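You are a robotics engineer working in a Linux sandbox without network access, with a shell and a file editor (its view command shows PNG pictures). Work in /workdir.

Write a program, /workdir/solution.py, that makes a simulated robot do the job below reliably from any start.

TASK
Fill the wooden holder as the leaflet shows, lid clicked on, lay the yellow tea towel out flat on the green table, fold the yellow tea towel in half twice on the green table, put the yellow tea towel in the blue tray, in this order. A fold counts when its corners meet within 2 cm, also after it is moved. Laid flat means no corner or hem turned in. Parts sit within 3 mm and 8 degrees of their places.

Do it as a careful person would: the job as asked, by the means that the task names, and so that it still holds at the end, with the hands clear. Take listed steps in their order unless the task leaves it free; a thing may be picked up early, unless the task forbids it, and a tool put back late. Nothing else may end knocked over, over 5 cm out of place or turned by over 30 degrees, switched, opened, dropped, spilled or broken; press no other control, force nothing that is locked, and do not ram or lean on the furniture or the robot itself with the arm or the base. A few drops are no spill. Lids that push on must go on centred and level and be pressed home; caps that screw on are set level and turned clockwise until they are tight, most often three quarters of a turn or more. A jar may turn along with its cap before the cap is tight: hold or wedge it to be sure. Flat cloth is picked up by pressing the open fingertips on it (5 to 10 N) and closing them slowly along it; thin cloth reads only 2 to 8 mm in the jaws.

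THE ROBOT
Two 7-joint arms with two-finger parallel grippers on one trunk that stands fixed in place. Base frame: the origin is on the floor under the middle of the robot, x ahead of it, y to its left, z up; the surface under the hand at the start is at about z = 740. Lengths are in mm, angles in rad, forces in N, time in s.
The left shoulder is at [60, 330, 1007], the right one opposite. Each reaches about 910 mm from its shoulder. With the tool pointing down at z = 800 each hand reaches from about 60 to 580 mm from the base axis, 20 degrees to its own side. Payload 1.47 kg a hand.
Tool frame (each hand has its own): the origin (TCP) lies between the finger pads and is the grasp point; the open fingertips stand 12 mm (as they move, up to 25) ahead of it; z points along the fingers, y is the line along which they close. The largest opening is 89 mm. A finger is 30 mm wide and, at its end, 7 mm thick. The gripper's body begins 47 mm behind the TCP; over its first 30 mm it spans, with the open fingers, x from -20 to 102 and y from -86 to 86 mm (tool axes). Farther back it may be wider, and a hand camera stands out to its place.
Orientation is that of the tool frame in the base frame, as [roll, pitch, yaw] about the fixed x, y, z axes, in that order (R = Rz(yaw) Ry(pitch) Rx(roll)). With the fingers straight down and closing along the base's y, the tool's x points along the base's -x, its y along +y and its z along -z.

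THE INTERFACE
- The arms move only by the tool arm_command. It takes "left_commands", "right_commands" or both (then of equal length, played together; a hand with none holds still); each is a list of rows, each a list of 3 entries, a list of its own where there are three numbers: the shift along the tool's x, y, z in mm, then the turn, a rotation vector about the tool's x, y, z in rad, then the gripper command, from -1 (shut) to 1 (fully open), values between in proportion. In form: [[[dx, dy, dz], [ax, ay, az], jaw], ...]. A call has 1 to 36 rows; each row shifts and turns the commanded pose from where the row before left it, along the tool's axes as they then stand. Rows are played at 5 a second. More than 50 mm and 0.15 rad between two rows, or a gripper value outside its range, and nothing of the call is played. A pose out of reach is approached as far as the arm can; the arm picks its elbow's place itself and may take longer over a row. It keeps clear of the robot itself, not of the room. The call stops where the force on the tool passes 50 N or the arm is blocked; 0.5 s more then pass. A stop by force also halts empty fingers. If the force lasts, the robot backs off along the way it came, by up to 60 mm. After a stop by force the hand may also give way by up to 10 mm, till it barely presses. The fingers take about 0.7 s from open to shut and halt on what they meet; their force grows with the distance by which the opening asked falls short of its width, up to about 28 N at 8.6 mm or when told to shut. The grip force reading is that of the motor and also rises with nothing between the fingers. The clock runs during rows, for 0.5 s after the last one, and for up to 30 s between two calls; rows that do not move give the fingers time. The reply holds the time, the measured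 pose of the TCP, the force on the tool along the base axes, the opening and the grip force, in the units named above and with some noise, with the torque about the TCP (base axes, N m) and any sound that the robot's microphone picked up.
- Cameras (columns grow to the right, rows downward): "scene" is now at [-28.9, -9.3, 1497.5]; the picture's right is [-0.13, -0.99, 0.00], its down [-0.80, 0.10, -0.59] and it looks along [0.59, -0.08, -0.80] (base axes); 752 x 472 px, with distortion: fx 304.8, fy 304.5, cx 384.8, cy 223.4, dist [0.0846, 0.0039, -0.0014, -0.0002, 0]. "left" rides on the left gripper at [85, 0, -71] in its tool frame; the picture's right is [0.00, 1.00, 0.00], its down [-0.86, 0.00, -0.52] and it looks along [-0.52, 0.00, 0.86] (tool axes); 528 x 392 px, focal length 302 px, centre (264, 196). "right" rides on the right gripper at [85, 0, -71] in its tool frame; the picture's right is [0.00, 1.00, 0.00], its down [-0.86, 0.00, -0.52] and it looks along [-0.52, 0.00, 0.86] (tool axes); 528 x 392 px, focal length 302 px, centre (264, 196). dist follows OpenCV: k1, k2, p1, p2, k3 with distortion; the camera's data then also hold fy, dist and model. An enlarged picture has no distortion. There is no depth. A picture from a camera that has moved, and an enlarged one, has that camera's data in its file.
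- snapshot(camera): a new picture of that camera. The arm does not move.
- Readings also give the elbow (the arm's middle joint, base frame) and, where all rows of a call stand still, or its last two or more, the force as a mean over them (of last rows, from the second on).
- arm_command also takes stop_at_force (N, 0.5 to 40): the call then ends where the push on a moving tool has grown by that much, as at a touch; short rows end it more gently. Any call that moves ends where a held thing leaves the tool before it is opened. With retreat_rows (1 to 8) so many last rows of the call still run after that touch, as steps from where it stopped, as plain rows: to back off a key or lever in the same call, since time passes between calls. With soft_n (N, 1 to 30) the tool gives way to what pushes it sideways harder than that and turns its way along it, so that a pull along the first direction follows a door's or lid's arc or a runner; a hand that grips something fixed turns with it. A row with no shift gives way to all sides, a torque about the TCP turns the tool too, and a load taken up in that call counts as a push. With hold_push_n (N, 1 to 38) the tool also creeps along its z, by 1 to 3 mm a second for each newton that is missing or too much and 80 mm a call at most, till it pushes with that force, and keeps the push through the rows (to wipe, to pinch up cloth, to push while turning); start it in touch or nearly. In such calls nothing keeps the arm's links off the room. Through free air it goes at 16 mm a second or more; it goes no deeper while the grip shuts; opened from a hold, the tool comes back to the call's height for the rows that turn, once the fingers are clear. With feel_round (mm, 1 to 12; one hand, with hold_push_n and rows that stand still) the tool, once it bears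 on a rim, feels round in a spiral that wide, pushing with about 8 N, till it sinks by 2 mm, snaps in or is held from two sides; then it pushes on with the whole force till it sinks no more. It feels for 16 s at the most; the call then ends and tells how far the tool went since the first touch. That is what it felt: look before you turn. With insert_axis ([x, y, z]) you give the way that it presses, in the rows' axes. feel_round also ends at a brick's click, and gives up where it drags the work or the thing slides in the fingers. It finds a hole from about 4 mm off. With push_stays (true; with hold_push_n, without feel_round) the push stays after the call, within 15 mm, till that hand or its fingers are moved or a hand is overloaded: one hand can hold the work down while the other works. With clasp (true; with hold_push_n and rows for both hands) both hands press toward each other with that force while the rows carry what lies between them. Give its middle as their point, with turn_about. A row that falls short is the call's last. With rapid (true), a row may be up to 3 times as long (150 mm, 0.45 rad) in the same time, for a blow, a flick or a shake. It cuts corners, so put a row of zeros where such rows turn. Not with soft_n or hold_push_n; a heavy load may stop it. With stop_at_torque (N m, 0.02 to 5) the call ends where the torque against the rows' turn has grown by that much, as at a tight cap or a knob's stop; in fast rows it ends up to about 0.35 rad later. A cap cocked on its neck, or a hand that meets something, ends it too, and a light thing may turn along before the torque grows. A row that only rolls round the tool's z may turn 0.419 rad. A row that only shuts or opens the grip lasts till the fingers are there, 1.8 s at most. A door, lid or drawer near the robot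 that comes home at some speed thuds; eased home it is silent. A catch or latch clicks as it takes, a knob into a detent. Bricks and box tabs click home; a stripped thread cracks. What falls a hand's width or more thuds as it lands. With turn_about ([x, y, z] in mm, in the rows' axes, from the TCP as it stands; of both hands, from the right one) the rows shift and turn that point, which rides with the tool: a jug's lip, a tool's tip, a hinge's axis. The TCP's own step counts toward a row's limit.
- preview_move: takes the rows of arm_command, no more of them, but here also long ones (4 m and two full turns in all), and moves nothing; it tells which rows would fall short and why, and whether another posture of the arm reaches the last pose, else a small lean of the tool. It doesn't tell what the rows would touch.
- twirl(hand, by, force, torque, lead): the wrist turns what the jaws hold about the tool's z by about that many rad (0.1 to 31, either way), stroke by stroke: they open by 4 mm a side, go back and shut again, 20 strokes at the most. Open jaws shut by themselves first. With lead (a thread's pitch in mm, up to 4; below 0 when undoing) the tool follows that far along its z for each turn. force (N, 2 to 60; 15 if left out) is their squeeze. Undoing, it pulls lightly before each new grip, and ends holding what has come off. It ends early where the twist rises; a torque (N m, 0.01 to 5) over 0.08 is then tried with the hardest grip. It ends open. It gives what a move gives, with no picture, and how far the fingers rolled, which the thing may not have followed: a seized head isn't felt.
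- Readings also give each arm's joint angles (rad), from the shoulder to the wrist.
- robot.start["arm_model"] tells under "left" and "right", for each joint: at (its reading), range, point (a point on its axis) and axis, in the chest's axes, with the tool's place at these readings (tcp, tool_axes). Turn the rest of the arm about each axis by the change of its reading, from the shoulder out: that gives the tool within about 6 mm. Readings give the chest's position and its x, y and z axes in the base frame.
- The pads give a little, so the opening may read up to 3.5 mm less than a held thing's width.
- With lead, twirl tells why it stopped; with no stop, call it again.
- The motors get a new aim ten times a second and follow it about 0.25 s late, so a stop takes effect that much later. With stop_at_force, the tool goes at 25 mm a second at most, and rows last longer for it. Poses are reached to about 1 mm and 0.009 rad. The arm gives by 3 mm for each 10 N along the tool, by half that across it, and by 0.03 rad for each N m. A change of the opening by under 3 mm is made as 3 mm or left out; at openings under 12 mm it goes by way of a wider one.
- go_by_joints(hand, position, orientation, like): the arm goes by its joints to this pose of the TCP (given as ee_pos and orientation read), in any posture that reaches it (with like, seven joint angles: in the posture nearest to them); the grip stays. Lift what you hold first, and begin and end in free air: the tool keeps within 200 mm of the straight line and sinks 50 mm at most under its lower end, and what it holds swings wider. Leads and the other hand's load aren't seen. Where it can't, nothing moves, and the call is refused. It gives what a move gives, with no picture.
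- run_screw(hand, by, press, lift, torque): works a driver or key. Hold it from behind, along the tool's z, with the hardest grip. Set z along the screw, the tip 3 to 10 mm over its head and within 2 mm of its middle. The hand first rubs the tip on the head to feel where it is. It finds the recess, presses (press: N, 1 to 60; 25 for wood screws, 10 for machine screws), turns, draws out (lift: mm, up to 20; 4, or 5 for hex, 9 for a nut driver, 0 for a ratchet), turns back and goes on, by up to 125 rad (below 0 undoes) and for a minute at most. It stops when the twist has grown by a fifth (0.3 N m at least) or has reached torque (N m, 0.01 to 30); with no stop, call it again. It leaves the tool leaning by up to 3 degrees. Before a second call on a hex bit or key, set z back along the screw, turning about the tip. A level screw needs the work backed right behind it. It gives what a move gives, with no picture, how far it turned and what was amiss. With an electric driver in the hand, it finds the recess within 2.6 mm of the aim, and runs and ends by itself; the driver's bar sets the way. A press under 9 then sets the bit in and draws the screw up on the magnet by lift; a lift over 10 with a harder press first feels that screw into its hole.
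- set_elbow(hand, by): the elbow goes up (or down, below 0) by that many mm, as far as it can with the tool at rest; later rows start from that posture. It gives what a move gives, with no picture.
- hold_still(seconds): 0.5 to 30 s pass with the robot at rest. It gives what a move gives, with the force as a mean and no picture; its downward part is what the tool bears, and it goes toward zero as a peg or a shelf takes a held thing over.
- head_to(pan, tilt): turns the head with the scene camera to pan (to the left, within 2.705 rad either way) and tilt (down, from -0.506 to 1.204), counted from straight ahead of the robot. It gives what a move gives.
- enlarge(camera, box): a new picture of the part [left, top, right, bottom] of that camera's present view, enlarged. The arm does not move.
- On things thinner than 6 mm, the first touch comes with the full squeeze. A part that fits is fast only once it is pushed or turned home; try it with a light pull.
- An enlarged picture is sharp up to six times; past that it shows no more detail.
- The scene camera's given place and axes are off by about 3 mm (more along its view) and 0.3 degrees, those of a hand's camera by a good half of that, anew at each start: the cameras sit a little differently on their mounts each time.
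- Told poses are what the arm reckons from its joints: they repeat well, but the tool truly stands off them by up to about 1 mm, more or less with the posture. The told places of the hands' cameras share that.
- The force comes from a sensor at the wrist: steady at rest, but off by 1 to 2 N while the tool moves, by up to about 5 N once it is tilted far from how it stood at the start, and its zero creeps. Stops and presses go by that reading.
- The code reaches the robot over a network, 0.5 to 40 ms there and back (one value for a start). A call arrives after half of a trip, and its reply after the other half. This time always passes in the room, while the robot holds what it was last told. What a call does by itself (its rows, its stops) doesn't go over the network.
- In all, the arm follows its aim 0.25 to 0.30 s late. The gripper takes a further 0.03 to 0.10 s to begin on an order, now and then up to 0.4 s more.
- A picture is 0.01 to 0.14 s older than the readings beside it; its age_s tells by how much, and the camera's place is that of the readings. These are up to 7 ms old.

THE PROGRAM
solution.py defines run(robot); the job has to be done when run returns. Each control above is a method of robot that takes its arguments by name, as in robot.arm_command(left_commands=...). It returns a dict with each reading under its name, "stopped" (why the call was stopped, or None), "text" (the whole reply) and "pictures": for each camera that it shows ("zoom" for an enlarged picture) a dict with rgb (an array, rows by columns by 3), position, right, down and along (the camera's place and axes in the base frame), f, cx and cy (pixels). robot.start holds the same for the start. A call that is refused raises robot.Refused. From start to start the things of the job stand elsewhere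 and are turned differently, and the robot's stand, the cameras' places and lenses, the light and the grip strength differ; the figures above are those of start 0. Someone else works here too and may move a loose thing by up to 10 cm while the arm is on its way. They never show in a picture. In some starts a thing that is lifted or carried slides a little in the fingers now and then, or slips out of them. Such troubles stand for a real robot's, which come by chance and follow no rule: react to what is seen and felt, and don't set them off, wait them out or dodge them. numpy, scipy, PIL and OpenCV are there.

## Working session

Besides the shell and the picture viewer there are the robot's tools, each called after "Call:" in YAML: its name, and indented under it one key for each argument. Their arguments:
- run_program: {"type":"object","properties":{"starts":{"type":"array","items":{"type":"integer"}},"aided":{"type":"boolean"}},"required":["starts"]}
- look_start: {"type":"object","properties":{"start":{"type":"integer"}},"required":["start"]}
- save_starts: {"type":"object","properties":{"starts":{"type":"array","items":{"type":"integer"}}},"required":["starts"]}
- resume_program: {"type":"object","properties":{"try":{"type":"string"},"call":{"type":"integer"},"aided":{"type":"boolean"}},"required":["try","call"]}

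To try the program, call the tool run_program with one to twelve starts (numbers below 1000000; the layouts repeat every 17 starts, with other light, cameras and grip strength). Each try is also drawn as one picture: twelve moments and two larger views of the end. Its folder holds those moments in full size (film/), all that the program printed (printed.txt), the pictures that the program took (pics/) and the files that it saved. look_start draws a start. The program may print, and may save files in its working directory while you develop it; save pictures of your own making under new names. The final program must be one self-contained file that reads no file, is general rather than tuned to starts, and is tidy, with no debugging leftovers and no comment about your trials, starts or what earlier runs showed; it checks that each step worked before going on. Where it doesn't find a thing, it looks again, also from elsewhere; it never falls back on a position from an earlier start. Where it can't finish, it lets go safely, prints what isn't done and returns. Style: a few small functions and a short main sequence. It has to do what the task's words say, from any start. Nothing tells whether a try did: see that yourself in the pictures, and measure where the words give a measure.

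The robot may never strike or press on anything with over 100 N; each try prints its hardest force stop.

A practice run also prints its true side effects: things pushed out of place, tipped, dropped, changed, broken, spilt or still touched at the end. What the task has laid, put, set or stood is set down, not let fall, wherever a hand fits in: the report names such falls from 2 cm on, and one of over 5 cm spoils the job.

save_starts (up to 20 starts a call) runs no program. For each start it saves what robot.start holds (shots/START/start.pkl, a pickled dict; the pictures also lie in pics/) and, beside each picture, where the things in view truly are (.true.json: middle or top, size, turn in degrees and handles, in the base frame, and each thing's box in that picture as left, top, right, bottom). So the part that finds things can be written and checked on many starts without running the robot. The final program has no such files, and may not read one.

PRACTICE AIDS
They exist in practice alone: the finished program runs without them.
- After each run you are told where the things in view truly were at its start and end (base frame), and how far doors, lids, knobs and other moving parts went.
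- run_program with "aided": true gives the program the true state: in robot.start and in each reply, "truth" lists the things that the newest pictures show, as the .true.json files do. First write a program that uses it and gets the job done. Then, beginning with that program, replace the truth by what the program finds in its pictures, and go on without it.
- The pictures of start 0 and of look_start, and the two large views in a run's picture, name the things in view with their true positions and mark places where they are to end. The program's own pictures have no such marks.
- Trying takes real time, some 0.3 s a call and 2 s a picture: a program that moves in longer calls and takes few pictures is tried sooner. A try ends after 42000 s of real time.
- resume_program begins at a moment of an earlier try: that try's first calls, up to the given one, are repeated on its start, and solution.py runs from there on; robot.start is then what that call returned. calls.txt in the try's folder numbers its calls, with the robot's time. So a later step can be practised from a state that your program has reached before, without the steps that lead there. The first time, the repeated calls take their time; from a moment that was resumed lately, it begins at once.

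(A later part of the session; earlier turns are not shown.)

View /workdir/view/m.png

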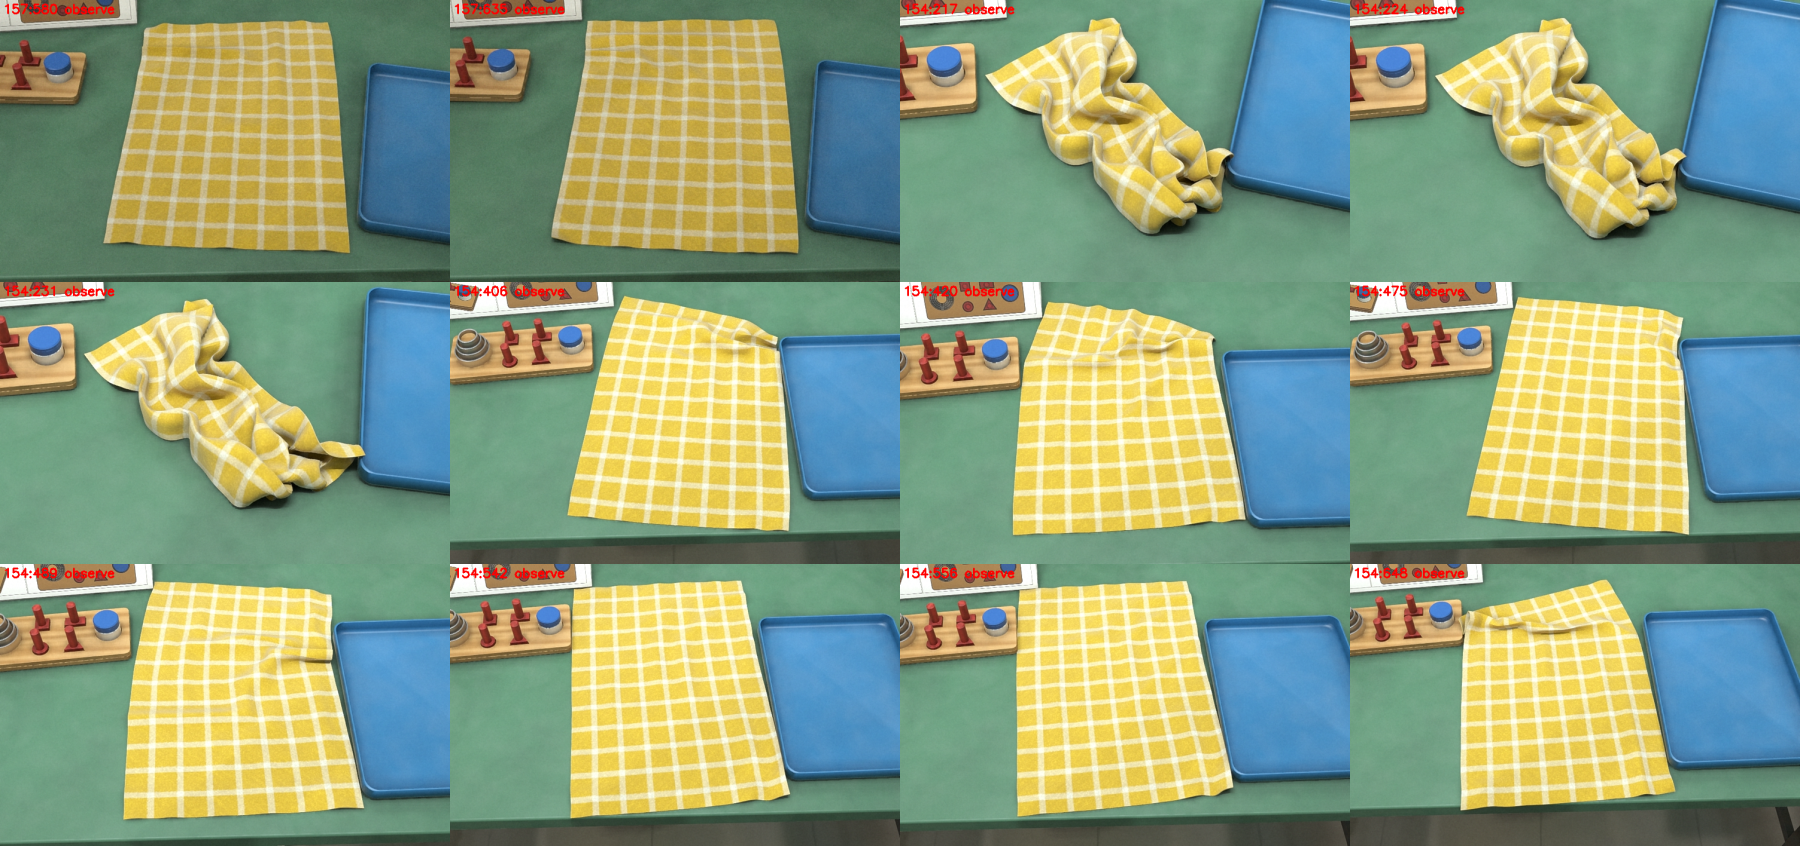

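```bash
cd /workdir; wc -l dev/{base,fit,parts,holder,cloth,towel,dbg,main}.py; cat dev/towel.py
```

```text
   268 dev/base.py
   103 dev/fit.py
   273 dev/parts.py
   448 dev/holder.py
   180 dev/cloth.py
   653 dev/towel.py
    79 dev/dbg.py
    28 dev/main.py
  2032 total


# ---------------------------------------------------------------- handling the towel

RNG = np.random.default_rng()
TRY = dict()
JUTTING = 33  # how far a side stands out over the table's front edge when it is taken from below
ASIDE = 15  # the folded towel's hems are taken this far to the left of their middle, toward the loose corners
TRAY = np.array([299.0, 229.0])
PRESS = 8  # the force with which fingertips bear on the cloth
HIGH = 470  # held at this height, the towel hangs free


def pinch_pose(hand, xy, turns, gap, least_pitch=0.0, later=0.0):
    """The effort and the hand's pose with the fingertips down at xy, at the easiest of these headings.

    The wrist must have room to turn on by `later`.
    """
    ahead, choices = bearing(hand, xy), []
    for turn, penalty in turns:
        twist = wrap(turn - ahead)
        way, most = heading(turn) * np.sign(np.cos(twist)), max(abs(twist), abs(twist + later))
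        for pitch in np.arange(least_pitch, 0.66 * (most < 2.55), 0.05):
            place = at_height(xy + 12 * np.sin(pitch) * way, TABLE + 15 * np.sin(pitch))
            p = tips_at(pose(xy, 0, ahead + twist, pitch * way), place, gap)
            if in_reach(hand, raised(p, 50)):
                choices.append((pitch * (4 if np.cos(twist) > 0 else 8) + penalty + 0.3 * most, p))
                break
    return min(choices, key=lambda choice: choice[0], default=(np.inf, None))


def along(line, leeway=0):
    """The hand's headings for a ridge along the line, or askew by so many steps, each with its penalty."""
    return [(line + flip + skew, abs(skew)) for flip in (0, np.pi) for skew in np.arange(-leeway, leeway + 1) * np.pi / 12]


def scooping(camera, xy, z, gap, tilt=0.7, turn=0.0):
    """The pose with the nearer fingertip at this place, the fingers tilted toward the heading turn, and the camera on that side."""
    way = heading(turn)
    middle = at_height(xy, TABLE + z) + gap / 2 * np.r_[np.cos(tilt) * way, np.sin(tilt)]
    return tips_at(pose(xy, 0, turn + SIDE[camera] * np.pi / 2, tilt * way), middle, gap)


@dataclass
class Spot:
    """A place for a pinch."""
    xy: np.ndarray
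    outward: float  # heading of the ridge that the fingers make, toward the towel's edge
    gap: float
    quality: float = 1.0


def spot_inside(corner):
    """The pinch for a place of the outline. Heaped cloth seems to reach farther from the head than it does."""
    true = corner.quality > TRUE_CORNER
    inset = 31 if true else 36 + 20 * max(np.cos(corner.outward - angle_of(corner.xy)), 0)
    return Spot(corner.xy - inset * heading(corner.outward), corner.outward, 46 if true else 56, corner.quality)


def spot_on_hem(hem, end, distance):
    """The pinch with the ridge along a hem, so far from its first (0) or last (1) point and facing that end."""
    k = len(hem.points) - 1 - distance if end else distance
    way = angle_of(np.diff(hem.points[max(k - 22, 0):k + 23][[0, -1]], axis=0)[0])
    return Spot(hem.points[k] + 30 * heading(way + np.pi / 2), way + np.pi * (not end), 40)


@dataclass
class Hold:
    """A way to take the towel."""
    worth: float
    spots: dict
    poses: dict = None  # for a hem: the hands' poses, to pinch it at once
    cornered: tuple = ()  # the hands that hold a true corner
    same_face: bool = False  # whether the hem is laid down with the same face up, and so not turned over


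def passing_room(spots):
    """How far to its own side the nearer hand stays from the other arm; below zero where the arms cross."""
    near, far = sorted(spots, key=lambda hand: spots[hand].xy[0])
    return SIDE[near] * turned(spots[near].xy - SHOULDER[far], -bearing(far, spots[far].xy))[1]


def giving_way(hand, xy, other):
    """The lean of a hand that makes room for the other arm, which reaches past it."""
    crowding = np.clip(2 - SIDE[hand] * (xy[1] - other[1]) / 100, 0, 1) * np.clip((other[0] - xy[0]) / 100, 0, 1)
    room = np.clip((np.linalg.norm(xy - SHOULDER[hand]) - 300) / 247, 0, 1)  # the wrist cannot come nearer to the shoulder
    return min(0.6 * crowding, np.arcsin(room)) * heading(bearing(hand, xy))


class Towel:
    """Spreads, folds and carries the towel."""

    def __init__(self, rig, table, holder):
        self.rig, self.table, self.front = rig, table, table[0][0]
        self.lane = placed(holder, prism(box(*HOLDER[:2]), 0, 0))[:, 1].min() - 70  # the left hand's way past the holder
        self.grid = Map(table[0] - 40, table[1] + 40, 4)
        self.free, self.tray, self.missed = np.ones(self.grid.shape, bool), None, []
        self.turned_over = False  # whether it was last laid with the held hem on top, which then opens as it hangs
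        self.stage = 0  # how many are done of: laid flat, folded once, folded twice, put away
        self.rounds = 50  # how many more times it may be lifted to spread it
        self.creased = False  # whether its far side is a fold, which looks like a hem
        self.nudged = False  # whether the tray has been pushed aside, which is done once at most
        self.twist = {}  # for each hand that holds cloth: its heading less that of the way out from the other hand

    def observe(self, tag="observe"):
        """The towel as the head sees it with the empty hands out of the way."""
        rig = self.rig
        rig.clear_hands()
        whole, cloth = rig.seek(self.spot_cloth, "towel")
        self.tray = self.spot_tray(whole) or self.tray or rig.seek(self.spot_tray, "tray")[1]
        self.update_map(whole, cloth)
        frame = cloth.frame()
        close = rig.close_view("scene", whole, at_height(frame.mean(0) + 1.15 * (frame - frame.mean(0)), TABLE))
        cloth = self.cloth_in(close, frame.min(0) - 40, frame.max(0) + 40)
        self.update_map(close, cloth)
        towel_note(tag, close, cloth)
        return cloth

    def spot_cloth(self, view):
        cloth = Cloth(view, self.table[0] - [0, 40], self.table[1] + [0, 40], 2.5)
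        return cloth if cloth.area > 5000 else None

    def spot_tray(self, view):
        """The tray's middle and heading, if the view shows about all of it."""
        grid = self.grid
        blue = largest_patch(ndimage.binary_opening(grid.layer(view, colours(view)["blue"], TABLE + 22) > 0.5))
        if blue.sum() * grid.cell ** 2 < 0.85 * TRAY.prod():
            return None
        frame = cv2.boxPoints(cv2.minAreaRect(np.float32(grid.xy[blue]))).astype(float)
        long_side = max(frame[1] - frame[0], frame[2] - frame[1], key=np.linalg.norm)
        return frame.mean(0), wrap(angle_of(long_side), np.pi)

    def update_map(self, view, cloth):
        """Notes where the table is free. What the towel hides stays as it was."""
        grid, (low, high) = self.grid, self.table
        bare = ndimage.distance_transform_edt(cloth.grid.value(cloth.mask, grid.xy) < 0.5) > 3
        bare &= grid.layer(view, np.ones(view.rgb.shape[:2]), TABLE) > 0.5
        self.free[bare] = grid.layer(view, colours(view)["green"], TABLE)[bare] > 0.5
        inside = np.minimum(grid.xy - low, high - grid.xy).min(-1)
        free = ~ndimage.binary_opening(~self.free, np.ones((4, 4))) | (inside < 10)
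        self.clear = (ndimage.distance_transform_edt(free) - ndimage.distance_transform_edt(~free)) * grid.cell
        self.room = np.minimum(self.clear, inside)
        self.clear = np.maximum(self.clear, self.depth_in_tray(grid.xy) - 12)  # fingers have room in the tray too

    def depth_in_tray(self, points):
        middle, turn = self.tray
        return (TRAY / 2 - abs(turned(points - middle, -turn))).min(-1)

    def cloth_in(self, view, low, high):
        return Cloth(view, np.maximum(low, [self.front - 10, -np.inf]), high)

    def leeway(self, middles, turn, length, width):
        """How far rectangles with these middles stay from things and from the table's edges."""
        points = np.stack(np.meshgrid(np.linspace(-0.5, 0.5, 25) * length, np.linspace(-0.5, 0.5, 13) * width), -1)
        return self.grid.value(self.room, np.reshape(middles, (-1, 1, 2)) + turned(points.reshape(-1, 2), turn)).min(1)

    def place_for(self, length, width, turns=np.radians(np.arange(-12, 13, 2)), aside=None):
        """Middle and heading of a free place near the table's front, with the length running away from the robot."""
        middles = Map((14, -250), (94, 250), 5).xy.reshape(-1, 2) + [self.front + length / 2, 0]
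        choices = []
        for turn in turns:
            clear = self.leeway(middles, turn, length, width)
            score = np.minimum(clear, 15) + 0.15 * np.minimum(clear, 50) - 0.2 * middles[:, 0] - 30 * abs(turn)
            score -= 0.03 * abs(middles[:, 1] + 200 * turn) if aside is None else 0.06 * abs(middles[:, 1] - aside)
            score -= 0.3 * np.maximum(np.linalg.norm(middles + turned([75, 112], turn) - SHOULDER["left"], axis=1) - 780, 0)
            choices.append((score.max(), middles[score.argmax()], turn, clear[score.argmax()]))
        note("place", *max(choices, key=lambda choice: choice[0])[1:])
        return max(choices, key=lambda choice: choice[0])[1:3]

    def is_cramped(self):
        """Whether the open towel would not fit beside the tray with a little room to spare."""
        size = TOWEL[0], TOWEL[1] + 30
        place, slant = self.place_for(*size)
        return self.depth_in_tray(along_sides(place + turned(box(*size), slant), 10)[0]).max() > -2

    def nudge_tray(self):
        """Pushes the tray's end that stands out a few centimetres aside."""
        rig, hand, (middle, turn) = self.rig, "right", self.tray
        lever = np.clip(350 * turn, -100, 100)
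        start, end = middle + turned([[lever, -78], [lever, -134 - 0.15 * abs(lever)]], turn)
        p = tips_at(upright(hand, end, TABLE + 60, turn), at_height(start, TABLE + 14), 0)
        rig.move({hand: [raised(p, 120), raised(p, 30)]}, gap=0, rest=1)
        if not rig.move({hand: p}, step=8, stop_at_force=4):
            rig.move({hand: p + np.r_[end - start, 0, 0, 0, 0]}, step=6, stop_at_force=15)
            self.nudged = True
        note("NUDGED", self.tray, rig.pose(hand) - p, rig.force(hand))

    # -- holding

    def holding(self, hand, xy, z, outward, lean=(0, 0)):
        """The pose at which the held place is there, with its outer side turned that way."""
        now, ahead = self.rig.pose(hand)[3], bearing(hand, xy)
        turn = now + wrap(outward + self.twist[hand] - now)
        p = upright(hand, xy, TABLE + z + 25, ahead + np.clip(turn - ahead, -2.6, 2.6), lean)
        return tips_at(p, at_height(xy, TABLE + z), 0)

    def tips(self, hand):
        return placed(self.rig.pose(hand), [0, 0, -finger_reach(0)]) - [0, 0, TABLE]

    def holds(self, hand):
        return self.rig.width(hand) > 0.5

    def carry(self, goals, step=25, **options):
        """Moves hands that hold cloth, and checks that they still do and have not been held up."""
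        self.rig.move(goals, step=step, **options)
        short = max(np.linalg.norm((self.rig.pose(hand) - np.atleast_2d(goal)[-1])[:3]) for hand, goal in goals.items())
        if not all(map(self.holds, self.twist)) or short > 60 and "stop_at_force" not in options:
            note("LOST", short, [self.rig.width(hand) for hand in self.twist], str(self.rig.state["stopped"])[:200])
            raise Lost

    def edge(self):
        """How the two hands stand: the middle's x, y and height, the heading from right to left, the spacing."""
        left, right = self.tips("left"), self.tips("right")
        line = np.pi / 2 + wrap(angle_of(left - right) - np.pi / 2)
        return np.array([*(left + right) / 2, line, np.linalg.norm(left - right)])

    def sweep(self, edges, step=25, **options):
        """Takes the two hands through a list of edges. Where they are close, the fingers lean toward each other."""
        stops, goals = [self.edge()], {hand: [] for hand in SIDE}
        for edge in np.array(edges, float):
            count = 1 + int(np.linalg.norm((edge - stops[-1]) * [1, 1, 1, 300, 0]) / 75)
            stops += list(np.linspace(stops[-1], edge, count + 1)[1:])
        for (x, y, z, line, spacing), (hand, side) in product(stops[1:], SIDE.items()):
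            own, other = [x, y] + side * spacing / 2 * np.outer([1, -1], heading(line))
            lean = giving_way(hand, own, other) + np.clip((245 - spacing) / 150, 0, 0.4) * unit(other - own)
            goals[hand].append(self.holding(hand, own, z, line + (side - 1) * np.pi / 2, lean))
        self.carry(goals, step, **options)

    def touch(self, poses, gap):
        """Sets the fingertips on the cloth."""
        rig = self.rig
        for hand, p in poses.items():
            rig.move({hand: raised(p, 30)}, gap=gap, step=25, rest=1)
            if np.linalg.norm(rig.pose(hand)[:2] - p[:2]) > 10:
                note("NOT REACHED", hand, rig.pose(hand) - p, rig.state["text"][-200:])
                raise Lost
            rig.move({hand: raised(p, -8)}, step=5, stop_at_force=4)
        if any(rig.pose(hand)[2] > p[2] + 18 for hand, p in poses.items()):
            note("NOT DOWN", [rig.pose(hand)[2] - p[2] for hand, p in poses.items()])
            raise Lost

    def gather(self, outwards, gap):
        """Closes fingertips that touch the cloth along it, and lifts them a little."""
        rig, gaps = self.rig, [*np.linspace(gap, 0, 10), 0]
        rig.play({hand: [(raised(rig.pose(hand), finger_reach(now) - finger_reach(gap)), now) for now in gaps]
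                  for hand in outwards}, hold_push_n=PRESS)
        rig.move({hand: raised(rig.pose(hand), 16) for hand in outwards}, step=8)
        self.twist.update({hand: rig.pose(hand)[3] - outward for hand, outward in outwards.items()})
        note("PINCHED", "+".join(outwards), gap, 0, PRESS, "ok" if all(map(self.holds, outwards)) else "EMPTY", [rig.width(hand) for hand in outwards], *[rig.pose(hand)[3:] for hand in outwards])
        if not all(self.holds(hand) and rig.width(hand) < 25 for hand in outwards):
            self.release(gap, outwards)
            raise Lost

    def release(self, gap=50, hands=SIDE):
        """Opens the fingers that hold cloth and lifts them off it."""
        rig, hands = self.rig, [hand for hand in hands if self.twist.pop(hand, None) is not None]
        if hands:
            note("   release at", [self.tips(hand) for hand in hands])
            rig.move({hand: rig.pose(hand) for hand in hands}, gap=gap, rest=2)
            rig.move({hand: raised(rig.pose(hand), 60) for hand in hands}, step=30)

    def put_down(self):
        """After a mishap, lets whatever is still held sink onto the free middle of the table."""
        self.release(hands=[hand for hand in self.twist if not self.holds(hand)])
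        if any(self.tips(hand)[2] > 60 or self.tips(hand)[0] < self.front for hand in self.twist):
            for hand in SIDE.keys() - self.twist.keys():
< truncated lines 277-416 >
...], 2].mean()
        for hand, side in SIDE.items():
            path = way[:, :2] + [turned([ahead, span / 2 * side], swing) for swing in swings]
            farthest = max(path, key=lambda xy: np.linalg.norm(xy - SHOULDER[hand]))
            p = upright(hand, farthest, TABLE + 60, bearing(hand, farthest) + swings[0])
            poses[hand] = tips_at(p, at_height(path[0], TABLE + 15 * np.linalg.norm(p[4:])), 0)
            shifts[hand] = [pose(xy - path[0], 0, swing - swings[0]) for xy, swing in zip(path[1:], swings[1:])]
        rig.move({hand: [raised(p, 130), raised(p, 40)] for hand, p in poses.items()}, gap=0)
        self.touch(poses, 0)
        rig.move({hand: rig.pose(hand) for hand in SIDE}, rest=2, hold_push_n=PRESS)
        rig.move({hand: rig.pose(hand) + shifts[hand] for hand in SIDE}, step=10, hold_push_n=PRESS)
        note("SLID", way[-1] - way[0], [rig.pose(hand) - poses[hand] - shifts[hand][-1] for hand in SIDE], [rig.force(hand) for hand in SIDE])
        rig.move({hand: raised(rig.pose(hand), 60) for hand in SIDE}, step=20)

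    def settle(self):
        """Looks at the towel, and slides it to its place if it lies open but over the edge or against something."""
        cloth = self.observe()
        for _ in range(3):
            if not cloth.is_open(self.front):
                break
            old, new = cloth.lie(), self.place_for(*TOWEL)
            note("leeway", self.leeway(*old, *TOWEL), self.leeway(*new, *TOWEL))
            if cloth.tips()[:, 0].min() > self.front - 3 and self.leeway(*old, *TOWEL) > min(4, self.leeway(*new, *TOWEL) - 5):
                break
            self.slide([np.r_[old], np.r_[new]], np.clip((new[0] - old[0])[0], -75, 75), 224)
            cloth = self.observe()
        return cloth

    def open_out(self, hold, ready):
        """Lifts the towel and lays it out, handy for the next hold; if it is ready for that, flat in its place."""
        self.pinch_hem(hold) if hold.poses else self.pinch_spots(hold.spots)
        self.missed, self.creased = [], False
        if len(self.twist) == 1:
            hand, = self.twist
            self.carry({hand: self.holding(hand, self.tips(hand)[:2], 200, SIDE[hand] * np.pi / 2)})
            return self.put_down()
        drop = self.hang(stretch=not hold.poses)
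        if ready and drop > 380 and len(hold.cornered) == 2 and not hold.same_face:
            note("released")
            return self.lay_flat()
        if hold.poses and hold.cornered and drop > 380:
            length, lane, turn = TOWEL[0], 85, -0.12
        elif hold.poses and "left" in hold.cornered:
            length, lane, turn = TOWEL[1], 5, -0.25
        else:
            length, lane, turn = min(drop + 70, TOWEL[0]), 140, 0
        left = np.array([self.front + 300, min(lane, self.lane)])
        run_in = -12 if hold.same_face else 60  # a hem that hangs ahead of the fingers must not be dragged under
        self.lay_forward(left + turned([length / 2 - 262, -self.edge()[4] / 2], turn), turn, length, run_in)
        self.release()
        self.turned_over = bool(hold.poses) and not hold.same_face

    def spread(self):
        """Works from any place to a corner and along the hems to a short one, and by that lays the towel out flat."""
        self.stage = 0
        for attempt in range(self.rounds):
            try:
                cloth = self.settle()
                if cloth.is_folded(0) and cloth.tips()[:, 0].min() > self.front - 6:
                    self.stage, self.rounds = 1, self.rounds - attempt
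                    return cloth
                if attempt and not self.nudged and self.is_cramped():
                    self.nudge_tray()
                    cloth = self.settle()
                if TAP.t > TRY.get("limit", 1e9): break
                ready, self.turned_over = self.turned_over and cloth.area > 0.88 * np.prod(TOWEL), False
                self.open_out(self.choose_hold(cloth, min(0.04 * attempt, 0.6)), ready)
            except Lost:
                self.put_down()
        raise Trouble("the towel does not lie flat")

    # -- folding

    def hover(self, hand, side):
        """Finds the middle of a side again with the hand's camera, and goes over it; gives the pose for a pinch there."""
        p = pinch_pose(hand, side.xy - 26 * heading(side.outward), along(side.outward), 36)[1]
        if p is None:
            note("NOT IN REACH")
            raise Lost
        above = upright(hand, p, TABLE + 280, p[3])
        self.rig.move({hand: above - np.r_[200 * above[4:], 0, 0, 0, 0]}, gap=FULL_GAP, rest=1)
        view = self.rig.view(hand)
        xy = self.cloth_in(view, side.xy - 290, side.xy + 290).middle_of(side)
        note("side", hand, side.xy, None if xy is None else xy - side.xy, side.outward, *towel_state())
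        keep("side", view, xy=side.xy, outward=side.outward, truth=TAP.truth.get("yellow tea towel"))
        if xy is None:
            note("NOT THERE")
            raise Lost
        p[:2] += xy - side.xy
        self.rig.move({hand: raised(p, 40)}, gap=36, step=30)
        return p

    def flaps(self, hand, outward):
        """How far the cloth lies out to the left and the right of the held place, as the hand's camera sees it."""
        view, xy, band = self.rig.view(hand), self.tips(hand)[:2], Map((-20, -220), (10, 220), 1).xy
        pixels = view.pixels(at_height(xy + turned(band, outward), TABLE + 2))
        yellow, pale = ((sample(image, pixels) > 0.5).sum(0) > 4 for image in (colours(view)["yellow"], tints(view)[0] > -0.14))
        across = band[0, pale & ndimage.binary_dilation(yellow, iterations=11), 1]
        balance_note(self, hand, view, xy, outward, across.max(initial=0), across.min(initial=0))
        return np.array([across.max(initial=0), -across.min(initial=0)])

    def halve(self, cloth):
        """The first fold, laid a little askew. Its lower layer cannot be seen afterward, so it is measured on the way."""
        sides = {"left": cloth.sides()[3], "right": cloth.sides()[1]}
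        self.touch({hand: self.hover(hand, side) for hand, side in sides.items()}, 36)
        self.gather({hand: side.outward for hand, side in sides.items()}, 36)
        x, y, _, line, spacing = self.edge()
        self.sweep([[x, y, 100, line, spacing]], 15, rest=1)
        uneven = max(np.ptp(self.flaps(hand, side.outward)) for hand, side in sides.items())
        self.sweep([[x, y, TOWEL[0] / 2 + 30, line, spacing]], 15, rest=2)
        towel_peek(self.rig, "draped", spacing)
        self.lay_forward(*self.place_for(TOWEL[0] / 2, TOWEL[1], [-0.2]), TOWEL[0] / 2)
        self.release(30)
        if uneven > 15:
            note("UNEVEN", uneven)
            raise Lost

    def turn_round(self, cloth):
        """Gives the halved towel a quarter turn, so that its right side juts over the table's front edge."""
        old, goals = cloth.tips().mean(0), np.array([[self.front + TOWEL[1] / 2 - JUTTING, y] for y in range(-120, 121, 5)])
        awkward = abs(abs(goals[:, 1]) - 55)  # the wrists must fit between the shoulders
        worth = np.minimum(self.leeway(goals + [40, 0], 0, TOWEL[1] - 76, TOWEL[0] / 2), 25) - 0.03 * abs(goals - old)[:, 1]
        goal = goals[np.argmax(worth - 0.1 * awkward - 100 * (awkward > 0.7 * (self.front - 255)))]
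        pivots = Map((self.front + 130, -150), (self.front + 175, 150), 5).xy.reshape(-1, 2)
        worth = np.minimum(self.grid.value(self.clear, pivots), 210) + 0.1 * (pivots[:, 0] - abs(pivots - goal)[:, 1])
        note("pivot", pivots[worth.argmax()], self.grid.value(self.clear, pivots[worth.argmax()][None]), goal, self.leeway(goal + [40, 0], 0, TOWEL[1] - 76, TOWEL[0] / 2))
        self.slide(np.array([[*old, cloth.sides()[2].outward], [*pivots[worth.argmax()], -0.8], [*goal, -np.pi / 2]]), 0, 200)

    def jut(self, middle, turn, goal):
        """Slides the folded towel under the open fingertips, till its middle is at goal and its heading is zero."""
        rig, hand = self.rig, "right"
        p = tips_at(upright(hand, middle, TABLE + 60, turn + np.pi / 2), at_height(middle, TABLE + 4), FULL_GAP)
        rig.move({hand: raised(p, 130)}, gap=FULL_GAP)
        self.touch({hand: p}, FULL_GAP)
        rig.move({hand: rig.pose(hand)}, rest=2, hold_push_n=6)
        shifts = [pose((goal - middle) * axes, 0, -turn) for axes in ([0, 1], [1, 1])]
        rig.move({hand: rig.pose(hand) + shifts}, step=8, hold_push_n=6)
        rig.move({hand: raised(rig.pose(hand), 60)}, step=20)

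    def scoop(self, ys):
        """Takes the jutting side by its faces, with one finger from below; tells whether the hands hold it."""
        rig, start, closing = self.rig, (45, 120, FULL_GAP, 0.5), [(9, 2, gap) for gap in (FULL_GAP, 76, 64, 52, 38, 24, 12, 0)]
        way = [(45, -28, 0.6), (22, -40, 0.75)] if self.front > 310 else [(45, -28, 0.55), (27, -32, 0.55), (16, -40, 0.7)]
        under = [(out, z, FULL_GAP, tilt) for out, z, tilt in [*way, (7, -45, 0.85)]]
        camera = "right" if ys.get("left", -np.inf) > -ys["right"] else "left"

        def poses(stops):
            return {hand: [scooping(camera, (self.front - out, y), *stop) for out, *stop in stops] for hand, y in ys.items()}

        def grip(stops):
            rig.play({hand: [(p, stop[2]) for p, stop in zip(path, stops)] for hand, path in poses(stops).items()})

        if not rig.move(poses([start]), gap=FULL_GAP) and not rig.move(poses(under), step=15, rest=1):
            hand_peek(rig, "right", "under")
            rig.move(poses(closing[:1]), step=8)
            grip(closing + closing[-1:] * 2)
            hand_peek(rig, "right", "shut")
            if all(3 / len(ys) ** 2 < rig.width(hand) < 25 for hand in ys):
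                self.twist = {hand: (SIDE[camera] - SIDE[hand]) * np.pi / 2 for hand in ys}
                return True
            grip(closing[::-1])
            rig.move(poses(under[::-1]), step=15)
        rig.move(poses([start]), step=15)
        return False

    def take_side(self, cloth, turn, length, offsets):
        """Brings the side that faces away from the heading turn over the table's edge, and takes all its layers there.

        A pinch from above would miss the lower ones. Gives the middle and the heading that the towel then has.
        """
        for _ in range(5):
            back = max(cloth.sides(), key=lambda side: np.cos(side.outward - turn))
            middle, turn = back.xy - (length / 2 + 2) * heading(back.outward), back.outward
            goal = np.array([self.front + length / 2 - JUTTING, max(middle[1], -140 - offsets["right"])])
            note("jutting?", middle, middle - goal, turn, self.front)
            if abs(turn) > 0.12 / len(offsets) or not -6 < (middle - goal)[0] < 10 or (goal - middle)[1] > 15:
                self.jut(middle, turn, goal)
            elif self.scoop({hand: middle[1] - turn * (middle[0] - self.front) + y for hand, y in offsets.items()}):
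                return middle, turn
            cloth, turn = self.observe("jutted"), 0
        raise Lost

    def quarter(self, cloth):
        """The second fold, across the first: one side is laid on the other."""
        self.turn_round(cloth)
        rig, offsets = self.rig, {"left": 82, "right": -82}
        middle, turn = self.take_side(self.observe("turned"), 0, TOWEL[1], offsets)
        camera, ahead = "left" if rig.pose("left")[3] > 0 else "right", heading(turn)
        held = {hand: self.front - (middle + turned([-TOWEL[1] / 2, y], turn))[0] for hand, y in offsets.items()}

        def poses(places, stops):
            return {hand: [scooping(camera, xy + far * ahead, *stop) for far, *stop in stops] for hand, xy in places.items()}

        self.carry(poses({hand: self.tips(hand)[:2] for hand in SIDE}, [(37, 35, 0, 0.45), (125, 100, 0, 0.1)]), 12, rest=1)
        ends = {hand: self.tips(hand)[:2] + (self.flaps(hand, turn - np.pi / 2)[0] - held[hand]) * ahead for hand in SIDE}
        note("ends", ends, held, *towel_state()[:1])
        if any(abs(xy[0] + 2 * held[hand] - self.front - TOWEL[1]) > 25 for hand, xy in ends.items()):
            raise Lost
        self.carry(poses(ends, [(far, z, 0, 0) for far, z in [(-72, 78), (-30, 48), (-11, 26), (-9, 13)]]), 12, rest=1)
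        hand_peek(rig, "left", "carried")
        note("laid", self.tips("left"), *towel_state()[:1])
        wiping = [(0.9 * max(gap - 16, 0) - 9, 13, gap, gap / 270) for gap in (8, 16, 24, 32, 40, 40)]  # tips the hems forward
        rig.play({hand: [(p, stop[2]) for p, stop in zip(path, wiping)] for hand, path in poses(ends, wiping).items()})
        self.release(40)

    # -- putting it away

    def put_away(self, cloth):
        """Lifts the folded towel by its hems, sets its fold into the tray's far end, and lays it down from there."""
        rig, hand = self.rig, "right"

        def over_tray(near, z, gap=0):
            xy = self.tray[0] + turned([-near, ASIDE], self.tray[1])
            tilt = np.interp(np.linalg.norm(xy - SHOULDER[hand]), [350, 430, 760, 900], [0.25, 0.7, 0.7, 1.0])
            return scooping("left", xy, z, gap, tilt, self.tray[1])

        self.take_side(cloth, -np.pi / 2, TOWEL[0] / 2, {hand: ASIDE})
        self.carry({hand: [scooping("left", self.tips(hand)[:2] + [far, 0], z, 0) for far, z in [(20, 80), (132, 250)]]}, 15)
        self.carry({hand: over_tray(-205, 250)}, 15, rest=1)
        self.tray = self.spot_tray(rig.view("scene")) or self.tray
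        for leg in [[(-205, 250), (-185, 215)], [(-105, 160), (15, 70)], [(70, 14)]]:
            self.carry({hand: [over_tray(*stop) for stop in leg]}, 15, rest=1)
            towel_close(rig, "carried", self.tray[0])
        rig.play({hand: [(over_tray(70 + gap, 14 + gap / 2, gap), gap) for gap in (8, 16, 24, 32, 40, 40)]})
        self.release(40)

    def is_put_away(self, cloth):
        """Whether the towel is in the tray and has kept its folded size. Its top seems farther from the head than it is."""
        note("in tray?", self.depth_in_tray(cloth.outline()).min(), cloth.area, cloth.lengths())
        sized = (abs(np.sort(cloth.lengths()) - [157, 157, 223, 223]) < 20).all()
        return sized and self.depth_in_tray(cloth.outline()).min() > -10

    def tidy(self):
        """Spreads the towel, folds it twice and puts it away, going on each time from what is seen of it."""
        cloth = self.spread()
        for _ in range(24):
            note("STAGE", self.stage)
            try:
                (self.halve, self.quarter, self.put_away)[self.stage - 1](cloth)
                self.stage += 1
            except Lost:
                self.put_down()
            cloth, self.creased = self.observe(("observe", "fold1", "fold2", "tray")[self.stage - 1]), True
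            if self.stage == 4 and self.is_put_away(cloth):
                return
            if self.stage == 4 or not cloth.is_folded(self.stage - 1):
                cloth = self.spread()
        raise Trouble("the towel does not take its folds")
```

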